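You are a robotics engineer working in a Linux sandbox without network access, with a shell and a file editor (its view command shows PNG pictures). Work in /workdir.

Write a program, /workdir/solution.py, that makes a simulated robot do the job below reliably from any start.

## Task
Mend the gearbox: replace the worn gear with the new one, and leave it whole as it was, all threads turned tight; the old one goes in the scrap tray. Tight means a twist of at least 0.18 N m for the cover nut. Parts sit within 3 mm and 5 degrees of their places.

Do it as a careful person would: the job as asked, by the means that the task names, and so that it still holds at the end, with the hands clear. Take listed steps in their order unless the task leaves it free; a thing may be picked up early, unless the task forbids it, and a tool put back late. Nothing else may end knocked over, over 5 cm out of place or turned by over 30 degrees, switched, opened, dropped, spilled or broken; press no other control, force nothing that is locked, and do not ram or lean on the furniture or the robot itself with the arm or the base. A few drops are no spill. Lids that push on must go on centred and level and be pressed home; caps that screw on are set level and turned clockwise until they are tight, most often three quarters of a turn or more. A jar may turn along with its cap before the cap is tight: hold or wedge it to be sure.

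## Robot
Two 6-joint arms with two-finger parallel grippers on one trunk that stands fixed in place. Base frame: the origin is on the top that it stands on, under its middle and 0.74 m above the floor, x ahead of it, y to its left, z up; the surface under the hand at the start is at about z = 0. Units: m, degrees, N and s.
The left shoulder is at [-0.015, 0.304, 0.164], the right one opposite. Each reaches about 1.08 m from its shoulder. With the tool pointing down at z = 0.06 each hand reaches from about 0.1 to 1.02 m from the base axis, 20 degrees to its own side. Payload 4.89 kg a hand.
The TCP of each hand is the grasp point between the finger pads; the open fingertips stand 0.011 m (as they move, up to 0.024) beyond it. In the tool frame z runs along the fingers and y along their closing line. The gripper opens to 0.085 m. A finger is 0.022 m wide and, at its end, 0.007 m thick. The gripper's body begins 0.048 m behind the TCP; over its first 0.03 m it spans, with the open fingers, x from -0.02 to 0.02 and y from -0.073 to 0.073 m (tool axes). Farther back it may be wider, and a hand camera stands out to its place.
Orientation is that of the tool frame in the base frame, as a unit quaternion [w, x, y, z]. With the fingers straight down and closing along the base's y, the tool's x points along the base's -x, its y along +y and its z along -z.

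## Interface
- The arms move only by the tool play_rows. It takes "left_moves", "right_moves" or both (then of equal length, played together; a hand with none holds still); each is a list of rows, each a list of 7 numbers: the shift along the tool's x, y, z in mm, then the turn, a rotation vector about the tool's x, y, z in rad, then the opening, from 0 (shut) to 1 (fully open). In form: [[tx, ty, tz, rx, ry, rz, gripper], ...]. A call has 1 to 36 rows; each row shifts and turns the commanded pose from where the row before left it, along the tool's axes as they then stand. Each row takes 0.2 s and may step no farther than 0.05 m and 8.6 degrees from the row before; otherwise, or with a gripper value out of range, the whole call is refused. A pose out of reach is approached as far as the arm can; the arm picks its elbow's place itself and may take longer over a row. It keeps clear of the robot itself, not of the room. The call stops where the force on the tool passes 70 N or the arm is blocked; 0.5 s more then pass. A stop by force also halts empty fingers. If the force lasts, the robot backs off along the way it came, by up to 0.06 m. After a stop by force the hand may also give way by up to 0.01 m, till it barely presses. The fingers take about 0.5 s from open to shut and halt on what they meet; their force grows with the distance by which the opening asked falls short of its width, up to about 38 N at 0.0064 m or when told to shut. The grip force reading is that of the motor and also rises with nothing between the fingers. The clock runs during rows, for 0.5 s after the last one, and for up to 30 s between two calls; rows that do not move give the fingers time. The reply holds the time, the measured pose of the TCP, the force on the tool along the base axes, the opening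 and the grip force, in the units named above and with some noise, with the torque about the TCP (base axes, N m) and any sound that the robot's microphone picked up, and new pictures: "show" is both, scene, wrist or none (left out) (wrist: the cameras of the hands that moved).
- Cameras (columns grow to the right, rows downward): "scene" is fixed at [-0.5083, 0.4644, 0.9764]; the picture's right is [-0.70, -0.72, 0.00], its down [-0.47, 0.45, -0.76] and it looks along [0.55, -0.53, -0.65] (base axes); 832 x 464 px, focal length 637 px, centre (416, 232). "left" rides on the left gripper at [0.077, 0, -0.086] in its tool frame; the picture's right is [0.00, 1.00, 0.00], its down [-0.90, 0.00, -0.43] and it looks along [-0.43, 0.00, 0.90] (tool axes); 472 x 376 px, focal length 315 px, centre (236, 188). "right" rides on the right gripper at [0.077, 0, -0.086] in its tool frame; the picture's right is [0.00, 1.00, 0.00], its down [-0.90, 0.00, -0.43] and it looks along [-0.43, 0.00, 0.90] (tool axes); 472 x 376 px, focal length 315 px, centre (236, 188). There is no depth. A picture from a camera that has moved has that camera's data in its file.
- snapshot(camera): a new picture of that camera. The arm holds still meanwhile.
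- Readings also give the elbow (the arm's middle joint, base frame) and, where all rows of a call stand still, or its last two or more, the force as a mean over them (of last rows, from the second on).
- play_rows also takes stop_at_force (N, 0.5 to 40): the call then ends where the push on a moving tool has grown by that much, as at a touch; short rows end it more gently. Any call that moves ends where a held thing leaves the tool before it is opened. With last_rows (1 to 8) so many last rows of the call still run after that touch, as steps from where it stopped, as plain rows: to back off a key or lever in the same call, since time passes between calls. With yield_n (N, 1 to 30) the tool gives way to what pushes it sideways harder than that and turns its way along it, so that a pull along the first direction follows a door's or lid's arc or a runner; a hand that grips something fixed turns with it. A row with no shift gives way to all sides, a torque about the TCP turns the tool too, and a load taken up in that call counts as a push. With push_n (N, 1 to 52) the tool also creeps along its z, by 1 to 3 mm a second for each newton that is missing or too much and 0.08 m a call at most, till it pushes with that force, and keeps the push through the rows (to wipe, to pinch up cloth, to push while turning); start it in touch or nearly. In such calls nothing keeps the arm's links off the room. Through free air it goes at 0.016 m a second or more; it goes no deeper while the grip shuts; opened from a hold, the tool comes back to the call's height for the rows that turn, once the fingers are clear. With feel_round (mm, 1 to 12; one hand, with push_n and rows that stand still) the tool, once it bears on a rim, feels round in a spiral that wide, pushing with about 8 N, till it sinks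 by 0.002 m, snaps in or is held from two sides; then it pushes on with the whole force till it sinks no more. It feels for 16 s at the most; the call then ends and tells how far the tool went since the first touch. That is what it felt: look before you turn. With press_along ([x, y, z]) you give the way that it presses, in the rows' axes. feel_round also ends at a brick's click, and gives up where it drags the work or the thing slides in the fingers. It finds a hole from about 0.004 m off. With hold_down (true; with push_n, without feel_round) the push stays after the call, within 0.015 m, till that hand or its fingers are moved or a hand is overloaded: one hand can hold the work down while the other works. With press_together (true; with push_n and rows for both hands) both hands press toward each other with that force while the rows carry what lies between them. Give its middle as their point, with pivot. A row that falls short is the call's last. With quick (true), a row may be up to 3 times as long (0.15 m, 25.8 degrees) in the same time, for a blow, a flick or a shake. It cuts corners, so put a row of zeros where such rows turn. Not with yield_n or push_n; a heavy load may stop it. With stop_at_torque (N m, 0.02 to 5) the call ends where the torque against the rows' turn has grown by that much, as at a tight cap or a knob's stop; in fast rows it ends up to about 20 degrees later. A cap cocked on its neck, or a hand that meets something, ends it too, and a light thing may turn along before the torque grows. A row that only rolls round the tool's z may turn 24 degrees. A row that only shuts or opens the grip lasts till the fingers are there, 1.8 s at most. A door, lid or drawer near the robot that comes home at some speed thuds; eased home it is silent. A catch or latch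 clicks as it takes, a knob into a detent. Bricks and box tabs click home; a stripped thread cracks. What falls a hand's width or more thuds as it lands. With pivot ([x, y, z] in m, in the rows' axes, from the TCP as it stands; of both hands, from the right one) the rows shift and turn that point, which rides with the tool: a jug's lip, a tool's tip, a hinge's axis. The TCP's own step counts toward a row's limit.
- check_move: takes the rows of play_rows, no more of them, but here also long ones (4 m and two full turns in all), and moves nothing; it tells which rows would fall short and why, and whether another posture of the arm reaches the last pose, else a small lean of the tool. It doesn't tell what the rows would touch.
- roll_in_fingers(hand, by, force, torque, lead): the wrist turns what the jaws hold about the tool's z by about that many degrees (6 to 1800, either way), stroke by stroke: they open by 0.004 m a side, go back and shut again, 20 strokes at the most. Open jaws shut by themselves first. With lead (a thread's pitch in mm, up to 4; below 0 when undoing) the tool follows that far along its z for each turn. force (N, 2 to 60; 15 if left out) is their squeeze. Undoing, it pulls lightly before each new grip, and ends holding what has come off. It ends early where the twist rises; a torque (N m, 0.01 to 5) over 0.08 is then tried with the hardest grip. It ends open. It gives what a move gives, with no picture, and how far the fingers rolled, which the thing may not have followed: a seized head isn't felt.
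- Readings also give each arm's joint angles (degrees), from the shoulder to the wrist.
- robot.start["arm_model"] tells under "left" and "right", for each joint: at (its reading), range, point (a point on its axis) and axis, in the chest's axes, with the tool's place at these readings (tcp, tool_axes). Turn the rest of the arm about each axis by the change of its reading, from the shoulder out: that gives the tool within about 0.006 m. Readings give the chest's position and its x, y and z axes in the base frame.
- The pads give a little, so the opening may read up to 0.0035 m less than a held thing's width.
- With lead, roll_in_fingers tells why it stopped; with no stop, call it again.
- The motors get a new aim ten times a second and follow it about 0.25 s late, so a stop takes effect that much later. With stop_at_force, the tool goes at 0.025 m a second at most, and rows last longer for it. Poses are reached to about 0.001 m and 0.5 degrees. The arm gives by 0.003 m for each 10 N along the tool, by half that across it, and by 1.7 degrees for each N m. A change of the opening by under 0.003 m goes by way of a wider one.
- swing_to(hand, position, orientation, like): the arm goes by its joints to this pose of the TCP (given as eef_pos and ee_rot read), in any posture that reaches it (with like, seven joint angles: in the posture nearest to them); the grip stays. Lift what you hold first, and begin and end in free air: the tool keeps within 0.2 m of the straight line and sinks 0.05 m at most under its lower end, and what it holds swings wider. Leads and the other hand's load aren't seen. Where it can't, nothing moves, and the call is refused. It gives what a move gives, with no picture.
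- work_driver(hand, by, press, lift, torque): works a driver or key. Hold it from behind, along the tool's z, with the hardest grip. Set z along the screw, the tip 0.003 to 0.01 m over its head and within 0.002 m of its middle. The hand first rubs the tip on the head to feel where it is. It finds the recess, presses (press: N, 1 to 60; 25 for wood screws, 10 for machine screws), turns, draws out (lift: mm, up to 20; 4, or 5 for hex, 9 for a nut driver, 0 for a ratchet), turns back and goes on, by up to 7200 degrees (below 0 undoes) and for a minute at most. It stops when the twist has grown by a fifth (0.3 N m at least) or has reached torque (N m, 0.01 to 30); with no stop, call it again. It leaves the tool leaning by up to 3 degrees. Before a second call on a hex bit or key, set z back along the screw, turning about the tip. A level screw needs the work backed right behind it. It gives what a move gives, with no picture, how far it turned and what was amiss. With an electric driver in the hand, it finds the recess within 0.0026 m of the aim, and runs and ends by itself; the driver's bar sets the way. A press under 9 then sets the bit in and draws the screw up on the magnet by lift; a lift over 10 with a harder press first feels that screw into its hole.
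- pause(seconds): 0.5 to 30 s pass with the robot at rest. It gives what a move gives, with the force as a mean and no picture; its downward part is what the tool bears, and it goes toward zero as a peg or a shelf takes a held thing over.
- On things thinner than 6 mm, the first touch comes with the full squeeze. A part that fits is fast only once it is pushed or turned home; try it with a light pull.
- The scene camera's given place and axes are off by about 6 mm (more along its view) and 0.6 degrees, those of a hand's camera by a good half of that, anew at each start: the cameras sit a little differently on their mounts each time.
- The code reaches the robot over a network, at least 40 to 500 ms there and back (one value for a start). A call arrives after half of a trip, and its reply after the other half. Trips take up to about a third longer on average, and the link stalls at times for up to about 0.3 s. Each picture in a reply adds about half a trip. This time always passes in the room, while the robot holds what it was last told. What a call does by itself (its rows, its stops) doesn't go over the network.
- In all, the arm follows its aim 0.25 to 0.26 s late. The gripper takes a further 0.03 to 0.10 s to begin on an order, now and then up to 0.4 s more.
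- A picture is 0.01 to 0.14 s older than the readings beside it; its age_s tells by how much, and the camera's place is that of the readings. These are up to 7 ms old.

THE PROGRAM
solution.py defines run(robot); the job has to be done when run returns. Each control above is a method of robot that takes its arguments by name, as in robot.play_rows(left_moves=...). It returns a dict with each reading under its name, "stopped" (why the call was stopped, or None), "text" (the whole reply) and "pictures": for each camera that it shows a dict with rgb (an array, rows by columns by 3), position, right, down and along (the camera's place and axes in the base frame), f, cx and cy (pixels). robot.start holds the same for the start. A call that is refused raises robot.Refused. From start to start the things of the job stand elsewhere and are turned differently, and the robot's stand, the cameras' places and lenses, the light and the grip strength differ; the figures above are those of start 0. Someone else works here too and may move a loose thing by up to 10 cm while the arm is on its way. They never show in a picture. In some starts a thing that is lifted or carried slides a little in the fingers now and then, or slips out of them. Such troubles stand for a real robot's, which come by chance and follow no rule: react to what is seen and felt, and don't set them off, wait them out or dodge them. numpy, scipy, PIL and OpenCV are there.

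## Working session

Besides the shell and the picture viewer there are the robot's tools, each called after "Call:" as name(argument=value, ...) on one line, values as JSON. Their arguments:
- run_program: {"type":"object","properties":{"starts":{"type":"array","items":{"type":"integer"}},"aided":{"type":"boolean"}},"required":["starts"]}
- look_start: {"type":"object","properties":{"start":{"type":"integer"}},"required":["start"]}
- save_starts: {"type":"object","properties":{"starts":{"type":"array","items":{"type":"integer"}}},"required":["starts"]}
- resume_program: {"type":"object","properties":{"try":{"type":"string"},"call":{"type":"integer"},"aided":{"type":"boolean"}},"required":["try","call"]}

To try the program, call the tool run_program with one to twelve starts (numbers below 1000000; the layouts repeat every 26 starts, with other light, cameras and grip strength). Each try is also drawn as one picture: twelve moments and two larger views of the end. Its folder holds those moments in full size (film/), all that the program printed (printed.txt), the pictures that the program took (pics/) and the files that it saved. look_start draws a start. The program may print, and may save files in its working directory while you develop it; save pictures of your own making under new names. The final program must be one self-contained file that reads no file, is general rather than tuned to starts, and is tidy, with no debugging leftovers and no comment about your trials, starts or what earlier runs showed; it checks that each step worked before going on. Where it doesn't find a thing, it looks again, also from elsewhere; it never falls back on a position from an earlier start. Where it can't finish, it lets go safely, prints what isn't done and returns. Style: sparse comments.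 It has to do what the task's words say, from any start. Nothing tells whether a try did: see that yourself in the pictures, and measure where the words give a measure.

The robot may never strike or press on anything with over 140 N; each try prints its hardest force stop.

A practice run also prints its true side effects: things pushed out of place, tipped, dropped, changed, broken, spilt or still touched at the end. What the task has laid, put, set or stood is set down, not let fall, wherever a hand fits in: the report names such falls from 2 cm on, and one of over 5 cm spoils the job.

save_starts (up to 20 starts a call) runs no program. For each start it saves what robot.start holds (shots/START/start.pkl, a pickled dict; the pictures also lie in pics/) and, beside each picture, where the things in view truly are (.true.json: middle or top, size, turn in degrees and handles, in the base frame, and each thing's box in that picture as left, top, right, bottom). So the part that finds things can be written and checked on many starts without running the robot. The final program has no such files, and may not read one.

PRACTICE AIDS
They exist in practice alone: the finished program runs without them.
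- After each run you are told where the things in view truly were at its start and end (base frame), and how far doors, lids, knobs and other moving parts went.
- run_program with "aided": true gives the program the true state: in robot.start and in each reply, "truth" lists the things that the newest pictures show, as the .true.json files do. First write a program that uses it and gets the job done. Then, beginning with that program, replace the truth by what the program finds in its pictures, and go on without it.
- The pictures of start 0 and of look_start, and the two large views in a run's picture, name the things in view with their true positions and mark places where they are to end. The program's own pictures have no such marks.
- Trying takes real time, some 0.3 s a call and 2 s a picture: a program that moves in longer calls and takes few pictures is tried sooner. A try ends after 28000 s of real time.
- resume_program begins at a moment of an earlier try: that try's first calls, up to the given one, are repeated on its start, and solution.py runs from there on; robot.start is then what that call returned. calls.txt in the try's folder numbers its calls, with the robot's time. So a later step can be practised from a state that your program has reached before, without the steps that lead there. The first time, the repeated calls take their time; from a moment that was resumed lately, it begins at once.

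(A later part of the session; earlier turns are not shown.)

```bash
cd /workdir; cp -r src dev/src_034; cat src/p1_vision.py
```

```text
"""Mends the gearbox: the worn gear goes to the scrap tray, the new one on its shaft.

Lengths are in metres and angles in degrees. The tool points down, but for a hand's lean, so its
pose is (x, y, z, heading), the heading being the direction from the TCP to the hand's camera.
A thing's pose is that of its underside. The gearbox's frame is centred on the stud, with x
pointing away from the motor.
"""
import copy
from contextlib import suppress
from itertools import product

import cv2
import numpy as np
from scipy.ndimage import distance_transform_edt, grey_closing, map_coordinates, uniform_filter
from scipy.optimize import least_squares
from scipy.spatial.distance import cdist
from scipy.spatial.transform import Rotation

CAMERA_PLACE = np.array([0.077, 0.0, -0.086])
CAMERA_AXES = np.array([[0, 1, 0], [-0.9027, 0, -0.4303], [-0.4303, 0, 0.9027]]).T
SHUT, FULL_OPENING = 0.0, 0.085
TRAVEL_HEIGHT, SURVEY_HEIGHT = 0.1, 0.38
UP = np.array([0, 0, 1.0, 0])
ANY_HEADING = np.arange(0.0, 360, 15)

PLATE = (-0.116, 0.080, -0.038, 0.038)
COVER = (-0.069, 0.069, -0.028, 0.028)
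TRAY = (-0.065, 0.065, -0.065, 0.065)
PLATE_TOP, SHAFT_TOP, STUD_TOP, TRAY_FLOOR = 0.012, 0.041, 0.057, 0.004
THREAD_START, THREAD_PITCH = 0.053, 0.001
TIGHT = 0.26


class Trouble(Exception):
    """A step that did not work."""


def unit(angle):
    a = np.radians(angle)
    return np.stack([np.cos(a), np.sin(a), np.zeros_like(a)], -1)


def spin(angle):
    return np.column_stack([unit(angle), unit(angle + 90), [0, 0, 1]])


def wrap(angle, period=360):
    return (angle + period / 2) % period - period / 2


def ramp(value, low, high):
    return np.clip((value - low) / (high - low), 0, 1)


def apart(a, b):
    return np.hypot(a[0] - b[0], a[1] - b[1])


def placed(points, pose):
    return np.asarray(points) @ spin(pose[3]).T + pose[:3]


def poses(points, headings):
    points, headings = np.broadcast_arrays(np.atleast_2d(points), np.reshape(headings, (-1, 1)))
    return np.column_stack([points, headings[:, 0]])


def raised(tools, height=TRAVEL_HEIGHT):
    return np.maximum(tools, [-np.inf, -np.inf, height, -np.inf])


def grid(xs, ys, z):
    return np.array([(x, y, z) for x in xs for y in ys], float)


def circle(radius, z=0.0, count=16):
    """Points on a circle, and their outward normals."""
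    normals = unit(np.arange(count) * 360 / count)
    return radius * normals + [0, 0, z], normals


def rectangle(bounds, z=0.0, grow=0.0, step=0.003):
    """Points on a rectangle's sides, and their outward normals."""
    x0, x1, y0, y1 = np.add(bounds, [-grow, grow, -grow, grow])
    xs, ys = (np.linspace(a, b, 2 * round((b - a) / step) + 1)[1::2] for a, b in ((x0, x1), (y0, y1)))
    sides = [grid([x1], ys, z), grid(xs, [y1], z), grid([x0], ys, z), grid(xs, [y0], z)]
    normals = [np.tile(unit(90 * i), (len(side), 1)) for i, side in enumerate(sides)]
    return np.vstack(sides), np.vstack(normals)


def frame(bounds, z, grow):
    return rectangle(bounds, z, grow, 0.018)[0]


def finger_reach(width):
    return np.interp(width, [0.026, 0.04, 0.056, 0.069, 0.085], [0.024, 0.023, 0.02, 0.0167, 0.011])


# ---------------------------------------------------------------- pictures

class Camera:
    """What is learned about a hand's camera: how it sits, and the table's colour in it."""

    def __init__(self):
        self.error = np.zeros(6)
        self.calibrated = False
        self.wood = None

    def learn_wood(self, views):
        logs = np.vstack([view.logs[view.clear][::7] for view in views])
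        logs = logs[logs[:, 2] > np.percentile(logs[:, 2], 90) - 0.7]
        edges = np.arange(-0.1, 0.7, 0.01)
        density = cv2.GaussianBlur(np.histogram2d(*logs[:, :2].T, (edges, edges))[0], (0, 0), 2.5)
        red, green = np.meshgrid(edges[1:], edges[1:], indexing='ij')
        density *= np.exp(-((red - 0.19) ** 2 + (green - 0.3) ** 2) / (2 * 0.09 ** 2))
        peak = np.array([red.flat[density.argmax()], green.flat[density.argmax()]])
        self.wood = np.median(logs[np.abs(logs[:, :2] - peak).max(1) < 0.06], 0)


class View:
    """A picture from a hand's camera, with the pixels that the fingers and their load leave clear."""

    def __init__(self, camera, picture, tool, width):
        self.camera, tcp, self.heading = camera, tool[:3], tool[3]
        self.rgb = picture['rgb'].astype(np.float32)
        self.focal = picture['f']
        self.centre = np.array([picture['cx'], picture['cy']]) - 0.5
        self.axes = np.column_stack([picture['right'], picture['down'], picture['along']])
        self.origin = tcp + self.axes @ CAMERA_AXES.T @ CAMERA_PLACE
        r, g, b = cv2.split(np.log(cv2.GaussianBlur(self.rgb, (0, 0), 0.8) + 4))
        self.logs = cv2.merge([r - g, g - b, g])
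        self.clear = np.ones(g.shape, bool)
        jaw, tip = width / 2, finger_reach(width)
        for side in (-1, 1):
            sections = [grid([-x, x], side * np.array(ys), z) for x, ys, z in (
                (0.014, (jaw - 0.005, jaw + 0.013), tip + 0.005), (0.014, (jaw - 0.005, jaw + 0.025), tip - 0.035),
                (0.018, (jaw / 2 - 0.005, 0.078), -0.05))]
            for pair in (sections[:2], sections[1:]):
                self.hide(tcp + np.vstack(pair) @ CAMERA_AXES @ self.axes.T)

    def hide(self, corners):
        corners = corners[(corners - self.origin) @ self.axes[:, 2] > 0.005]
        if len(corners) > 2:
            hull = cv2.convexHull(self.pixels(corners).astype(np.int32))
            self.clear = self.clear & (cv2.fillConvexPoly(np.ones(self.clear.shape, np.uint8), hull, 0) > 0)

    def pixels(self, points, error=None):
        error = self.camera.error if error is None else error
        local = ((points - self.origin) @ self.axes - error[3:]) @ Rotation.from_rotvec(error[:3]).as_matrix()
        return self.centre + self.focal * local[..., :2] / np.maximum(local[..., 2:], 1e-3)

    def sample(self, image, pixels):
        return map_coordinates(image, [pixels[..., 1], pixels[..., 0]], np.float32, order=1)

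    def sees(self, pixels):
        return self.sample(self.clear.astype(np.float32), pixels) > 0.99

    def coolness(self):
        """How much bluer than the table each pixel is, allowing for shade being warmer."""
        return ((self.camera.wood - self.logs) @ [1, 1, 0.28]).astype(np.float32)

    def colour(self, name):
        """How well each pixel fits a material, judged against the table's colour."""
        if name.startswith('not '):
            return 1 - self.colour(name[4:])
        rg, gb, light = cv2.split((self.logs - self.camera.wood).astype(np.float32))
        if name == 'yellow':
            return ramp(gb, 0.18, 0.34) * ramp(rg - 0.15 * gb, 0.22, 0.12)
        if name == 'red':
            return ramp(rg - 0.7 * np.maximum(gb, 0), 0.15, 0.3)
        if name == 'blue':
            return ramp(-rg - gb, 0.6, 0.85)
        if name == 'wood':
            return (ramp(np.abs(rg - 0.3 * gb), 0.11, 0.06) * ramp(gb, -0.17, -0.1) * ramp(gb, 0.28, 0.18)
                    * ramp(light, -1.1, -0.8))
        if name == 'grey':
            return ramp(-rg - gb, 0.12, 0.26) * ramp(-rg - gb, 0.85, 0.6) * ramp(light, -1.5, -1.1)
        cool = self.coolness()
        if name == 'paper':
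            return ramp(cool, 0.06, 0.13)
        around = (cv2.medianBlur(np.clip(128 + 100 * light, 0, 255).astype(np.uint8), 91) - 128.0) / 100
        if name == 'white':
            return ramp(cool, 0.08, 0.15) * ramp(cool, 0.5, 0.38) * ramp(light - around, 0.0, 0.14)
        return ramp(cool, -0.04, -0.12) * ramp(cool, -0.45, -0.35) * ramp(around - light, 0.05, 0.18)

    def tint(self, name):
        """An image that falls off where the material ends."""
        rg, gb, _ = self.camera.wood
        r, g, b = cv2.split(cv2.GaussianBlur(self.rgb, (0, 0), 0.6))
        if name == 'grey':
            return 60 * np.log(b + 8) - 90 * np.log(r + 8)
        return g - b * np.exp(gb) if name == 'yellow' else r * np.exp(-rg - 0.1) - g


def top_view(views, colour, xs, ys, z):
    """Mean of a colour over the views on a level grid (0 where unseen), and where it is seen."""
    points = np.stack([*np.meshgrid(xs, ys, indexing='ij'), np.full((len(xs), len(ys)), z)], -1)
    total, seen = 0, 0
    for view in views:
        pixels = view.pixels(points)
        visible = view.sees(pixels)
        total, seen = total + visible * view.sample(view.colour(colour), pixels), seen + visible
    return np.stack([total / np.maximum(seen, 1), seen > 0]).astype(np.float32)


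def match(views, pattern, centre, span, yaws, step):
    """Best score and (x, y, yaw) of a pattern, a list of (colour, points), around a place."""
    pad = int(max(np.hypot(*points[:, :2].T).max() for _, points in pattern) / step) + 2
    count = int(span / step)
    xs, ys = (c + step * np.arange(-count - pad, count + pad + 1) for c in centre[:2])
    maps = {key: top_view(views, key[0], xs, ys, key[1])
            for key in {(colour, z) for colour, points in pattern for z in points[:, 2]}}
    size, best = 2 * count + 1, (0.0, (0.0, 0.0, 0.0))
    for yaw in yaws:
        shares = []
        for colour, points in pattern:
            cells = np.round((points @ spin(yaw).T)[:, :2] / step).astype(int) + pad
            total, seen = sum(maps[colour, z][:, i:i + size, j:j + size] for (i, j), z in zip(cells, points[:, 2]))
            shares.append(total / np.maximum(seen, 0.5 * len(points)))
        score = cv2.GaussianBlur((np.min(shares, 0) + np.mean(shares, 0)) / 2, (3, 3), 0)
        i, j = np.unravel_index(score.argmax(), score.shape)
        if score[i, j] > best[0]:
            best = (score[i, j], (xs[i + pad], ys[j + pad], yaw))
    return best


def find_edges(view, outline, pose, reach):
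    """Where an outline's far-side edges lie in a view, within so many pixels of where they are expected."""
    colour, points, normals = outline
    world, outward = placed(points, pose), normals @ spin(pose[3]).T
    pixels = view.pixels(world)
    tangent = view.pixels(world + 1e-4 * np.cross([0, 0, 1], outward)) - pixels
    tangent /= np.linalg.norm(tangent, axis=1)[:, None]
    across = tangent[:, ::-1] * [-1, 1]
    offsets = np.arange(-reach - 4, reach + 4.1, 0.5)
    lines = pixels[:, None] + offsets[:, None] * across[:, None]
    usable = (((view.origin - world) * outward).sum(1) < 0) & view.sees(lines[:, 0]) & view.sees(lines[:, -1])
    band = np.stack([lines + k * tangent[:, None] for k in (-1.5, 0, 1.5)])
    material, tint = (view.sample(image, band).mean(0) for image in (view.colour(colour), view.tint(colour)))
    slope = tint[:, 7:-9] - tint[:, 9:-7]
    strength = slope * ramp(material[:, :-16], 0.1, 0.5) * ramp(material[:, 16:], 1.1, 0.5)
    rows, peak = np.arange(len(points)), np.clip(strength.argmax(1), 1, strength.shape[1] - 2)
    before, middle, after = (slope[rows, peak + k] for k in (-1, 0, 1))
    shift = np.clip((after - before) / np.maximum(2 * (2 * middle - before - after), 1e-6), -1, 1)
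    edges = pixels + (offsets[peak + 8] + shift / 2)[:, None] * across
    found = usable & (strength[rows, peak] > 1.5)
    return points[found], normals[found], edges[found], across[found], usable.sum()


def fit_outline(views, outline, pose, free=(0, 1, 3), calibrate=False):
    """Refines a pose on the outline's edges; also tells how well they bear it out, from 0 to 1."""
    pose, free, camera = np.array(pose, float), list(free), views[0].camera
    pose_scale, error_scale = np.array([0.01, 0.01, 0.01, 10.0])[free], np.repeat([0.007, 0.004], 3)

    def unpack(values):
        moved = pose.copy()
        moved[free] += values[1:1 + len(free)] * pose_scale
        return moved, values[1 + len(free):] * error_scale if calibrate else camera.error

    def misfit(values):
        moved, error = unpack(values)
        swell = 0.0002 * values[0]
        gaps = [((view.pixels(placed(points + swell * normals, moved), error) - edges) * across).sum(1)
                for view, (points, normals, edges, across, _) in zip(views, found)]
        return np.concatenate(gaps + [0.3 * values])

    for reach in (20, 12, 6, 4, 3) if calibrate else (10, 5, 3, 3):
        found = [find_edges(view, outline, pose, reach) for view in views]
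        start = np.r_[np.zeros(1 + len(free)), camera.error / error_scale if calibrate else []]
        result = least_squares(misfit, start, loss='cauchy', f_scale=reach / 6)
        pose, camera.error = unpack(result.x)
    good = np.vstack([edges[1] for edges in found])[np.abs(result.fun[:-len(start)]) < 1]
    support = (good[:, :2] ** 2).sum(0) / (0.4 * (outline[2][:, :2] ** 2).sum(0))
    return pose, min(len(good) / max(sum(edges[4] for edges in found), 1), *support)


def fit_teeth(view, centre, span, tilt=(0, 0, 0)):
    """Centre of a 40-tooth gear's top face at the given height, and how plainly it shows."""
    ring = Rotation.from_rotvec(np.radians(tilt)).apply(circle(0.0198, count=160)[0])
    wave = np.exp(0.5j * np.pi * np.arange(160))
    r, g, b = cv2.split(np.log(view.rgb + 8))
    for step in (0.0008, 0.0002, 0.00005):
        offsets = np.arange(-span, span + step / 2, step)
        centres = centre + grid(offsets, offsets, 0)
        pixels = view.pixels(centres[:, None] + ring)
        seen, strength = view.sees(pixels), 0
        for image in (g, r - b):
            rings = view.sample(image, pixels)
            rings = np.tanh((rings - (np.roll(rings, 2, 1) + np.roll(rings, -2, 1)) / 2) / 0.15) * seen
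            strength = np.maximum(strength, np.abs(rings @ wave) / np.sqrt(80 * ((rings ** 2).sum(1) + 8)))
        centre, span = centres[strength.argmax()], step
    return centre, strength.max()
```

```bash
cd /workdir; cat src/p2_things.py
```

```text
# ---------------------------------------------------------------- things

class Thing:
    """Something on the table: its bulk, how it looks, and where it was last seen."""
    yaws = [0]
    look_ahead = 0.02
    kind = outline = None

    def __init__(self, name, bounds, height):
        self.name, self.bounds, self.height = name, bounds, height
        self.pose, self.score = None, 0.0

    def corners(self, pose, grow=0.0):
        xs, ys = np.add(self.bounds, [-grow, grow, -grow, grow]).reshape(2, 2)
        return placed(np.vstack([grid(xs, ys, -grow), grid(xs, ys, self.height + grow)]), pose)

    def distance(self, points):
        local = (points - self.pose[:3]) @ spin(self.pose[3])
        x0, x1, y0, y1 = self.bounds
        gap = np.maximum([x0, y0, -1] - local, local - [x1, y1, self.height])
        return np.linalg.norm(np.maximum(gap, 0), axis=-1) + np.minimum(gap.max(-1), 0)

    def spot(self, views, span=0.43, near=False, least=0.6):
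        """Takes the best place for it in the views as its pose, if that scores well enough."""
        centre, step, yaws = (0.05, 0.0), 0.004, self.yaws
        if near:
            centre, step = self.pose, 0.002
            yaws = self.pose[3] + np.arange(-30, 31, 3) if len(yaws) > 1 else yaws
        score, (x, y, yaw) = match(views, self.pattern, centre, span, yaws, step)
        if score > least:
            self.pose, self.score = np.array([x, y, 0.0, yaw]), score
        return score > least

    def measure(self, view):
        """Updates the pose from a close view; tells whether it is there."""
        for searching in (False, True):
            if searching and not self.spot([view], 0.05, near=True):
                break
            pose, fit = fit_outline([view], self.outline, self.pose, (0, 1, 3) if len(self.yaws) > 1 else (0, 1))
            if fit > 0.5:
                self.pose = pose
                return True
        return False

    def look_poses(self):
        """TCP poses from which to measure it, and how much each is to be avoided."""
        headings, farther = map(np.ravel, np.meshgrid(ANY_HEADING, [0, 0.03, 0.07, 0.11]))
        behind = (CAMERA_PLACE[0] - self.look_ahead - farther)[:, None] * unit(headings)
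        return poses(self.pose[:3] * [1, 1, 0] - behind + TRAVEL_HEIGHT * UP[:3], headings), farther / 0.007

    def poses_across(self, middle, half_width, height, sides=(-1, 1)):
        """Looks with the camera just inside a long edge, so that all four edges show against what is below."""
        choices = [0, -0.035, 0.035], sides, [0, -13, 13, -26, 26], [0, 0.04, 0.08]
        along, side, turn, rise = map(np.ravel, np.meshgrid(*choices))
        cameras = np.column_stack([middle + along, side * (half_width - 0.01), height + rise])
        headings = self.pose[3] + 90 * side + turn
        tools = poses(placed(cameras, self.pose) - CAMERA_PLACE[0] * unit(headings), headings)
        return tools, np.abs(along) / 0.012 + np.abs(turn) / 10 + rise / 0.03


class Leaflet(Thing):
    """The leaning board. It faces the work, so its frame is set well in front of it, with x pointing at it."""
    yaws = np.arange(0, 360, 3)
    FRONT, SLOPE = 0.2, 0.717

    def __init__(self):
        super().__init__('leaflet', (self.FRONT, self.FRONT + 0.2, -0.215, 0.215), 0.27)
        drawings = [self.face([0.018, 0.026], [0.13, 0.16, 0.19]), self.face([0.068], [-0.005, 0.04]),
                    self.face([0.048, 0.058], [-0.178, -0.165, -0.11])]
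        self.pattern = [('not paper', self.border(0.007)), ('paper', self.border(-0.007)),
                        ('yellow', np.vstack(drawings))]

    def border(self, grow):
        sides = self.face(np.linspace(0.01, 0.08, 6), [-0.215 - grow, 0.215 + grow])
        return np.vstack([sides, grid([self.FRONT - grow], np.linspace(-0.2, 0.2, 15), 0)])

    def face(self, heights, ys):
        return np.vstack([grid([self.FRONT + self.SLOPE * z], ys, z) for z in heights])

    def corners(self, pose, grow=0.0):
        return placed(self.face(np.linspace(0, self.height, 10), np.linspace(-0.215, 0.215, 9)), pose)

    def distance(self, points):
        x, _, z = np.moveaxis((points - self.pose[:3]) @ spin(self.pose[3]), -1, 0)
        return np.maximum(super().distance(points), (self.FRONT + self.SLOPE * z - x) / np.hypot(1, self.SLOPE))


class Tray(Thing):
    kind = 'red'
    yaws = np.arange(0, 90, 6)

    def __init__(self, name, colour):
        super().__init__(name, TRAY, 0.012)
        self.pattern = [(colour, frame(TRAY, 0.006, -0.006)), (colour, frame(TRAY, 0.006, -0.035)),
                        ('not ' + colour, frame(TRAY, 0.006, 0.008))]

    def measure(self, view):
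        return self.spot([view], 0.1, near=True)

    def look_poses(self):
        return poses(self.pose[:3] + [0, 0, 0.14], ANY_HEADING), 0.0


class Box(Thing):
    """The gearbox: measured on its cover while that is on, else on its base plate."""
    kind = 'yellow'
    yaws = np.arange(0, 360, 5)

    def __init__(self, cover):
        super().__init__('gearbox', PLATE, 0.061)
        self.cover = cover

    @property
    def pattern(self):
        motor_end = ('grey', grid([-0.108, -0.095, -0.082], [-0.03, -0.02, 0.02, 0.03], PLATE_TOP))
        if self.cover.seated:
            return [('yellow', frame(COVER, 0.047, -0.005)), ('not yellow', frame(COVER, 0.047, 0.008)), motor_end]
        return [('grey', frame(PLATE, PLATE_TOP, -0.005)), ('not grey', frame(PLATE, PLATE_TOP, 0.007)),
                ('yellow', grid(np.linspace(-0.055, 0.055, 8), [-0.023, 0.023], 0.016))]

    @property
    def outline(self):
        return ('yellow', *rectangle(COVER, 0.047)) if self.cover.seated else ('grey', *rectangle(PLATE, PLATE_TOP))

    def look_poses(self):
        return self.poses_across(0.01, COVER[3] if self.cover.seated else PLATE[3], 0.14)


class Part(Thing):
    """A part of the gearbox.

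    seat: its place in the gearbox's frame; rest: how high its underside is when it first meets the
    stud or shaft; hold: the TCP's height over its underside; width: where the fingers take it.
    """

    def __init__(self, name, bounds, height, seat, rest, hold, width):
        super().__init__(name, bounds, height)
        self.seat, self.rest, self.hold, self.width = np.array(seat), rest, hold, width
        self.opening, self.rim = width + 0.014, 2 * bounds[3]
        self.seated, self.fallen = True, False

    def seat_pose(self, box):
        return np.r_[placed(self.seat, box.pose), box.pose[3]]

    def headings(self, pose, seated):
        return ANY_HEADING


class Nut(Part):
    kind = 'red'
    look_ahead = 0.008

    def __init__(self):
        super().__init__('cover nut', (-0.013, 0.013) * 2, 0.014, (0, 0, 0.047), STUD_TOP, 0.027, 0.026)
        self.pattern = [('red', circle(0.009, 0.014)[0]), ('not red', circle(0.019, 0.014)[0])]
        self.outline = ('red', *circle(0.013, 0.014, 48))

    def in_seat(self, view, box):
        middle = self.seat_pose(box) + [0, 0, 0.003, 0]
        return view.sample(view.colour('red'), view.pixels(placed(self.pattern[0][1], middle))).mean() > 0.6


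class Cover(Part):
    kind = 'yellow'
    yaws = np.arange(0, 180, 5)

    def __init__(self):
        super().__init__('cover', COVER, 0.015, (0, 0, 0.032), STUD_TOP - 0.011, 0.023, 0.056)
        self.pattern = [('yellow', frame(COVER, 0.015, -0.005)), ('not yellow', frame(COVER, 0.015, 0.008)),
                        ('not grey', frame(COVER, 0.015, 0.02))]
        self.outline = ('yellow', *rectangle(COVER, 0.015))

    def spot(self, views, *args, **options):
        yaw = self.pose[3]
        found = super().spot(views, *args, **options)
        self.pose[3] = yaw + wrap(self.pose[3] - yaw, 180)
        return found

    def in_seat(self, view, box):
        expected = self.seat_pose(box)
        pose, fit = fit_outline([view], self.outline, expected)
        return fit > 0.6 and apart(pose, expected) < 0.003 and abs(pose[3] - expected[3]) < 3

    def headings(self, pose, seated):
        return pose[3] + np.array([0.0, 180.0])

    def look_poses(self):
        return self.poses_across(0, COVER[3], 0.108)


class Gear(Part):
    """Taken by its hub or pinion with the fingertips on the disc, so that it cannot tip in them."""
    kind = 'gear'
    DISC, SLOPE = 0.008, 35
    COOLNESS = {'blue': (0.6, 3.0), 'white': (0.05, 0.55), 'brown': (-0.5, 0.0)}

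    def __init__(self, name, colour, height, seat, rest, width):
        super().__init__(name, (-0.021, 0.021) * 2, height, seat, rest, self.DISC + 0.024, width)
        self.opening, self.coolness = 0.026, self.COOLNESS[colour]
        self.pattern = [(colour, np.vstack([circle(r, 0.01)[0] for r in (0.011, 0.015)])),
                        ('not ' + colour, circle(0.028, 0.01)[0])]

    def headings(self, pose, seated):
        return pose[3] + np.add.outer([0, 180], [0, -15, 15, -30, 30]).ravel() if seated else ANY_HEADING

    def measure(self, view):
        for span in (0.015, 0.07):
            centre, strength = fit_teeth(view, np.r_[self.pose[:2], 0.01], span)
            face = np.median(view.sample(view.coolness(), view.pixels(centre + circle(0.014)[0])))
            if strength > 0.5 and self.coolness[0] < face < self.coolness[1]:
                self.pose = np.r_[centre[:2], 0, 0]
                return True
        return False

    def uphill(self, view):
        """The heading in which the gear rises if it lies upside down and leans on its hub, else None."""
        middle = np.r_[self.pose[:2], 0.0186]
        fits = {heading: fit_teeth(view, middle, 0.014, self.SLOPE * unit(heading - 90)) for heading in ANY_HEADING}
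        heading = max(fits, key=lambda heading: fits[heading][1])
        centre, strength = fits[heading]
        if strength < max(0.55, *(fit_teeth(view, np.r_[middle[:2], z], 0.014)[1] for z in (0.01, 0.018))):
            return None
        self.pose = np.r_[(centre + 0.0023 * unit(heading))[:2], 0, 0]
        return heading

    def in_seat(self, view, box):
        expected = self.seat_pose(box)[:3] + [0, 0, self.DISC]
        centre, strength = fit_teeth(view, expected, 0.004)
        return strength > 0.6 and apart(centre, expected) < 0.002
```

```bash
cd /workdir; cat src/p3_hand.py
```

```text
# ---------------------------------------------------------------- arms

MAST = np.array([(-0.25 * z, 0, z) for z in np.arange(0, 1.1, 0.025)])
MAST_RADII = np.where(MAST[:, 2] < 0.02, 0.063, 0.046)
UPPER_ARM, FOREARM = 0.425, 0.392


class Hand:
    """One arm: its readings, a model of its bulk, and its moves."""

    def __init__(self, robot, name):
        self.robot, self.name = robot, name
        self.base = np.add(robot.start['chest position'], robot.start['arm_model'][name]['point'][0])
        self.side = np.sign(self.base[1])
        self.camera = Camera()
        self.other = self.leaflet = None
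        self.load = self.load_offset = self.load_width = None
        self.read(robot.start)
        self.opening, self.lean = self.width, 0.0
        self.way_to_rest = np.array([(0.27, 0, 0.42, 180), (0.2, 0, 0.62, 180), (0.1, 0.14, 0.69, 180),
                                     (-0.01, 0.16, 0.705, 180)]) * [1, self.side, 1, 1]
        self.rest, self.resting, self.ways_back = self.way_to_rest[-1], False, []
        # A wall may be close by: the arm keeps within its shoulder's width, or that at which it began.
        centres, radii, _ = self.body(self.pose[None], self.width)
        self.span = max(abs(self.base[1]) + 0.088, (self.side * centres[0, :, 1] + radii).max())

    def read(self, reply):
        w, x, y, z = reply[self.name + '_ee_rot']
        self.axes = Rotation.from_quat([x, y, z, w]).as_matrix()
        heading = np.degrees(np.arctan2(self.axes[1, 0], self.axes[0, 0]))
        self.pose = self.unwound(poses(reply[self.name + '_eef_pos'], heading))[0]
        self.width = reply[self.name + '_gripper_width']
        self.reply = reply

    # The arm's bulk

    def pan(self, tools):
        x, y = (tools[:, :2] - self.base[:2]).T
        return np.degrees(np.arctan2(-self.side * y, x) - np.arcsin(np.minimum(0.134 / np.hypot(x, y), 1)))

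    def unwound(self, tools):
        """The poses with their headings on the turn that the last joint can give."""
        middle = 180 - self.side * self.pan(tools)
        return np.column_stack([tools[:, :3], middle + wrap(tools[:, 3] - middle)])

    def attitude(self, headings):
        """The tool's x, y and z axes; a lean tips its top away from the camera's side."""
        cos, sin, _ = unit(self.lean)
        return cos * unit(headings) + sin * UP[:3], unit(headings - 90), sin * unit(headings) - cos * UP[:3]

    def leaning(self, lean):
        """A stand-in for planning with another lean."""
        hand = copy.copy(self)
        hand.lean = lean
        return hand

    def tips_at(self, spots, width):
        """TCP poses that have the middle of the fingertips at these poses."""
        return self.unwound(poses(spots[:, :3] - finger_reach(width) * self.attitude(spots[:, 3])[2], spots[:, 3]))

    def body(self, tools, opening, load=None):
        """Spheres (centres, radii) that cover the arm at each pose, and whether its joints allow the pose."""
        up, (ahead, aside, down) = UP[:3], self.attitude(tools[:, 3])
        top = tools[:, :3] - 0.242 * down
        pan = self.pan(top)
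        out, offset = unit(-self.side * pan), unit(-self.side * (pan + 90))
        link = self.side * np.cross(offset, down)
        wrist = top - 0.1 * link / np.linalg.norm(link, axis=1)[:, None]
        along, rise = ((wrist - self.base) * out).sum(1), wrist[:, 2] - self.base[2]
        span = np.hypot(along, rise)
        bend = np.arccos(np.clip((UPPER_ARM ** 2 + span ** 2 - FOREARM ** 2) / (2 * UPPER_ARM * span), -1, 1))
        pitch = (np.arctan2(along, rise) - bend)[:, None]
        elbow = self.base + UPPER_ARM * (np.sin(pitch) * out + np.cos(pitch) * up)
        allowed = (span > 0.2) & (span < 0.805) & (along > 0.06) & (np.abs(tools[:, 3] - 180 + self.side * pan) < 168)

        base = np.broadcast_to(self.base, wrist.shape)
        shoulder, upper, fore = base + 0.138 * offset, elbow + 0.138 * offset, wrist - 0.127 * offset
        balls = [(base, 0.075), (base - 0.09 * up, 0.08), (shoulder, 0.075), (upper, 0.065),
                 (elbow + 0.027 * offset, 0.056), (fore, 0.06), (wrist, 0.047), ((fore + wrist) / 2, 0.045)]
        balls += [(shoulder + t * (upper - shoulder), 0.058) for t in np.linspace(0.15, 0.85, 6)]
        balls += [(elbow + t * (fore - elbow), 0.042) for t in np.linspace(0.15, 0.85, 6)]

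        jaw, tip = opening / 2, 0.004 - finger_reach(opening)
        hand = [(0, 0, 0.07, 0.025), (0, 0, 0.115, 0.04), (0, 0, 0.165, 0.045), (0, 0, 0.245, 0.06),
                (-0.04, 0, 0.11, 0.022), (0.068, 0, 0.1, 0.026)]
        for s in (-1, 1):
            hand += [(-0.007, s * (jaw + 0.004), tip, 0.0045), (0.007, s * (jaw + 0.004), tip, 0.0045),
                     (0, s * (jaw + 0.007), tip + 0.018, 0.012), (0, s * (jaw + 0.016), 0.035, 0.017),
                     (0, s * 0.048, 0.065, 0.024)]
        if load is not None:
            hand += [(x, y, z + 0.007, 0.007) for x, y, z in frame(load.bounds, 0, -0.006) + self.load_offset[:3]]
        balls += [(tools[:, :3] + x * ahead + y * aside - z * down, radius) for x, y, z, radius in hand]
        return np.stack([centre for centre, _ in balls], 1), np.array([radius for _, radius in balls]), allowed

    def clearance(self, tools, opening, load=None, things=()):
        """The least gap at each pose, with the other arm at rest; negative where the pose is ruled out."""
        centres, radii, allowed = self.body(tools, opening, load)
        centres, radii = centres[:, 2:], radii[2:]
        other, other_radii, _ = self.other.body(self.other.rest[None], FULL_OPENING)
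        fixed, fixed_radii = np.vstack([other[0], MAST]), np.r_[other_radii + 0.015, MAST_RADII]
        gaps = [self.span - self.side * centres[..., 1], *(thing.distance(centres) for thing in things),
                np.transpose([(cdist(ball, fixed) - fixed_radii).min(1) for ball in centres.swapaxes(0, 1)])]
        # The leaflet's place is rough, so a gap to it counts for less.
        leaflet = self.leaflet_gap(tools, opening, load)
        return np.where(allowed, np.min([(np.min(gaps, 0) - radii).min(1), leaflet, leaflet / 4], 0), -1.0)

    def leaflet_gap(self, tools, opening, load=None):
        if self.leaflet.pose is None:
            return np.ones(len(tools))
        centres, radii, _ = self.body(tools, opening, load)
        return (self.leaflet.distance(centres) - radii - 0.01 * (radii > 0.02))[:, 2:].min(1)

    def room(self, tools, opening, load=None, things=()):
        """The least gap at each pose and on the way down to it."""
        return np.minimum(self.clearance(tools, opening, load, things), self.clearance(raised(tools), opening, load))

    def reaches(self, points):
        gaps = [self.clearance(self.unwound(poses(points, heading)), 0.04) for heading in (0, 90, 180, 270)]
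        return np.max(gaps, 0) > 0.002

    def ranked(self, tools, opening, load=None, things=(), costs=0.0):
        tools = self.unwound(tools)
        return self.order(tools, self.room(tools, opening, load, things), costs)

    def order(self, tools, room, costs=0.0):
        """The free poses among these, the roomy ones that need little turning first."""
        costs = costs + np.abs(tools[:, 3] - self.pose[3]) / 180 + 2 * ramp(room, 0.015, 0.0)
        return [tools[i] for i in np.argsort(costs, kind='stable') if room[i] > 0]

    def tightness(self, corners, opening):
        """By how much a way is narrower than its ends make it; infinite if it is blocked.

        The leaflet slides at a touch, so the way also has to lead away from it at once, and to it only at the last.
        """
        path = np.vstack([np.linspace(a, b, 2 + int(np.abs((b - a) / [0.012, 0.012, 0.012, 8]).max()))
                          for a, b in zip(corners, corners[1:])])
        room = self.clearance(path, opening, self.load)
        if room[np.argmax(room > 0):].min() <= 0 or room.min() < min(room[0], 0) - 0.003:
            return np.inf
        gap = self.leaflet_gap(path, opening, self.load)
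        swept = np.cumsum(np.linalg.norm(np.diff(path, axis=0, prepend=path[:1]) * [1, 1, 0, 0.001], axis=1))
        wanted = np.minimum(gap[0] + swept / 3, gap[-1] + (swept[-1] - swept) / 3)
        return max(min(room[0], room[-1], 0.01) - room.min(), (np.minimum(wanted, 0.035) - gap).max())

    def ways(self, goal):
        """Corners of ways to the goal that pass over the low things, the plain ones first."""
        xs = (0.15, 0.22, 0.3)
        for height in (TRAVEL_HEIGHT, 0.14, 0.2, 0.27, 0.35):
            first, last = raised(self.pose, height), raised(goal, height)
            middle = (first + last) / 2
            detours = [[]] + [[np.r_[x, y, middle[2:]]] for y in (middle[1], 0) for x in xs]
            detours += [[np.r_[x, first[1:]], np.r_[x, last[1:]]] for x in xs[:2]]
            detours += [[np.r_[x, -0.1 * self.side, end[2:]] for end in (first, last)] for x in xs]
            if self.load:
                # A load is turned over the table rather than over the gearbox.
                detours.insert(0, [np.r_[last[:3], first[3]] if goal[2] < 0.04 else np.r_[first[:3], last[3]]])
            for detour in detours:
                yield np.array([first, *detour, last, goal])

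    def route(self, goal, opening):
        """Corners of a free way to the goal, or None."""
        best, least = None, np.inf
        for corners in self.ways(goal):
            tightness = self.tightness([self.pose, *corners], opening)
            if tightness < 0.002:
                return corners
            if tightness < least - 0.001:
                best, least = corners, tightness
        return best

    # Moves

    def row(self, shift=(0, 0, 0), turn=(0, 0, 0)):
        return [*map(float, np.multiply(shift, 1000)), *map(float, turn), min(self.opening / FULL_OPENING, 1.0)]

    def rows(self, corners, step=0.045, turn=8.0):
        """Rows along straight lines through the corners, which also level the tool."""
        rows, pose, axes = [], self.pose, self.axes
        for corner in corners:
            count = int(np.ceil(max(np.linalg.norm(corner[:3] - pose[:3]) / step, abs(corner[3] - pose[3]) / turn)))
            for ahead in np.linspace(pose, corner, count + 1)[1:]:
                aim = np.column_stack(self.attitude(ahead[3]))
                swing = Rotation.from_matrix(axes.T @ aim).as_rotvec()
                swing *= min(1.0, np.radians(turn + 0.5) / max(np.linalg.norm(swing), 1e-9))
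                rows.append(self.row(axes.T @ (ahead[:3] - pose[:3]), swing))
                pose, axes = ahead, axes @ Rotation.from_rotvec(swing).as_matrix()
        return rows or [self.row()]

    def play(self, rows, **options):
        """Plays the rows and tells why they were stopped, if they were."""
        for i in range(0, len(rows), 36):
            last = i + 36 >= len(rows)
            self.read(self.robot.play_rows(**{self.name + '_moves': rows[i:i + 36]},
                                           **{k: v for k, v in options.items() if last or k != 'show'}))
            if self.load and self.lost():
                raise Trouble(f'the {self.load.name} slipped out of the fingers')
            if self.reply['stopped']:
                break
        return self.reply['stopped']

    def go(self, goals, opening=None, must=True, **options):
        """Goes to the first goal to which there is a free way, but no lower than the travel height; gives that goal."""
        if self.resting:
            self.play(self.rows(self.way_to_rest[-2::-1]))
            self.resting = False
        opening = self.opening if opening is None else opening
        for goal in goals[:8]:
            corners = self.route(goal, max(opening, self.width))
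            if corners is None:
                continue
            if 'fall short' in self.robot.check_move(**{self.name + '_moves': self.rows(corners, 1.0, 60)})['text']:
                continue
            corners = raised(corners)
            step = 0.03 if self.load else 0.045
            rise = self.rows(corners[:1], step) if corners[0, 2] > self.pose[2] else []
            self.opening, halt = opening, [self.row()] if rise else []
            stop = self.play(rise + halt + self.rows(corners, step)[len(rise):] + [self.row()], **options)
            if stop or np.linalg.norm(self.pose[:3] - corners[-1, :3]) > 0.015:
                raise Trouble(f'the {self.name} hand did not get there ({stop})')
            self.ways_back = self.ways_back + [corners[::-1]] if goal[2] < SURVEY_HEIGHT else []
            return goal
        if len(goals) and self.back_out():
            return self.go(goals, opening, must, **options)
        if must:
            raise Trouble(f'the {self.name} hand has no free way')
        return None

    def back_out(self):
        """Goes back along the last way down here; tells whether there was one, and it is still free."""
        if not self.ways_back:
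            return False
        corners = [raised(self.pose), *self.ways_back.pop()]
        return self.tightness([self.pose, *corners], self.width) < np.inf and not self.play(self.rows(corners, 0.03))

    def retire(self):
        self.go(self.way_to_rest[:1], FULL_OPENING)
        stop = self.play(self.rows(self.way_to_rest[1:]))
        self.resting = True
        if stop:
            raise Trouble(f'the {self.name} arm did not get out of the way ({stop})')

    def swing(self, lean):
        """Changes the tool's lean about the fingertips."""
        count = int(np.ceil(abs(lean - self.lean) / 8))
        rows = [self.row(turn=(0, np.radians(lean - self.lean) / count, 0))] * count
        self.lean = lean
        if stop := self.play(rows, pivot=[0, 0, float(finger_reach(self.width))]):
            raise Trouble(f'the {self.name} hand could not lean ({stop})')

    def tip(self, lean):
        """Changes the tool's lean, high over the table."""
        if lean != self.lean:
            self.go(self.way_to_rest[:1])
            self.swing(lean)

    def shift(self, goal, step=0.02, **options):
        return self.play(self.rows([np.array(goal, float)], step), **options)

    def lower(self, goal):
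        if self.shift(goal, stop_at_force=6):
            raise Trouble(f'something is in the way of the {self.name} hand')

    def rise(self, height):
        """Goes straight up with a light pull at most; tells whether it got there."""
        return self.pose[2] > height - 0.003 or not self.shift(raised(self.pose, height), stop_at_force=9)

    def align(self, goal, tolerance=0.0005):
        for _ in range(4):
            if apart(self.pose, goal) < tolerance and abs(self.pose[2] - goal[2]) < 0.0015:
                break
            self.shift(goal)

    def roll(self, angle, step=23.0, lead=0.0, **options):
        count = int(np.ceil(abs(angle) / step))
        if abs(angle) > 0.5:
            row = self.row((0, 0, -lead * angle / count / 360), (0, 0, -np.radians(angle / count)))
            return self.play([row] * count, **options)

    def stroke(self, opening):
        """The lowest and highest heading to which the tool can roll where it is."""
        ends = []
        for way in (-5, 5):
            tools = poses(self.pose[:3], self.pose[3] + way * np.arange(72))
            free = np.r_[True, self.clearance(tools[1:], opening) > 0]
            ends.append(tools[max(np.argmin(free) - 2, 0), 3])
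        return ends

    def grip(self, opening):
        self.opening = opening
        self.play([self.row()] * 2)

    def settle(self, lowest, force=4.0, **options):
        """Creeps down till the tool bears on something; tells whether it does above the lowest height."""
        while self.pose[2] > lowest:
            before = self.pose[2]
            self.play([self.row()] * int(np.clip((before - lowest) / 0.0014, 3, 14)), push_n=force, **options)
            if before - self.pose[2] < 0.0005 or self.force()[2] > 0.6 * force:
                return True
        return False

    def ease(self):
        """Takes the push off what the tool bears on."""
        if (push := self.force()[2]) > 1.5:
            self.play([self.row((0, 0, -0.0007 - 0.0003 * min(push, 15)))])

    def tug(self):
        """Pulls up lightly, and tells whether what the fingers hold is fast."""
        level = self.pose[2]
        for _ in range(4):
            self.play([self.row((0, 0, -0.0018))] + [self.row()] * 3)
            if self.force()[2] < -1.5 or self.pose[2] > level + 0.0013:
                break
        return self.force()[2] < -1.5

    def take(self, part):
        along = (part.pose[:3] - self.pose[:3]) @ unit(self.pose[3])
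        turn = 180 * np.round((part.pose[3] - self.pose[3]) / 180)
        self.load, self.load_offset, self.load_width = part, np.array([along, 0, -part.hold, turn]), self.width

    def lost(self):
        return self.width < 0.5 * self.load_width

    def tool_for(self, pose):
        """The TCP's pose, at its present heading, that has the load at this place."""
        return np.r_[pose[:3] - spin(self.pose[3]) @ self.load_offset[:3], self.pose[3]]

    def open_for(self, part):
        return max(part.opening, self.width + 0.014)

    def release(self):
        part, self.load = self.load, None
        part.pose = np.r_[placed(self.load_offset[:3], self.pose)[:2], 0, self.pose[3] + self.load_offset[3]]
        self.ease()
        self.grip(self.open_for(part))

    def force(self):
        return np.array(self.reply.get(self.name + '_mean force') or self.reply[self.name + '_force'])

    def twist(self):
        """The torque against a clockwise turn."""
        return self.reply[self.name + '_ft_torque'][2]

    def view(self):
        return View(self.camera, self.reply['pictures'][self.name], self.pose, self.width)
```

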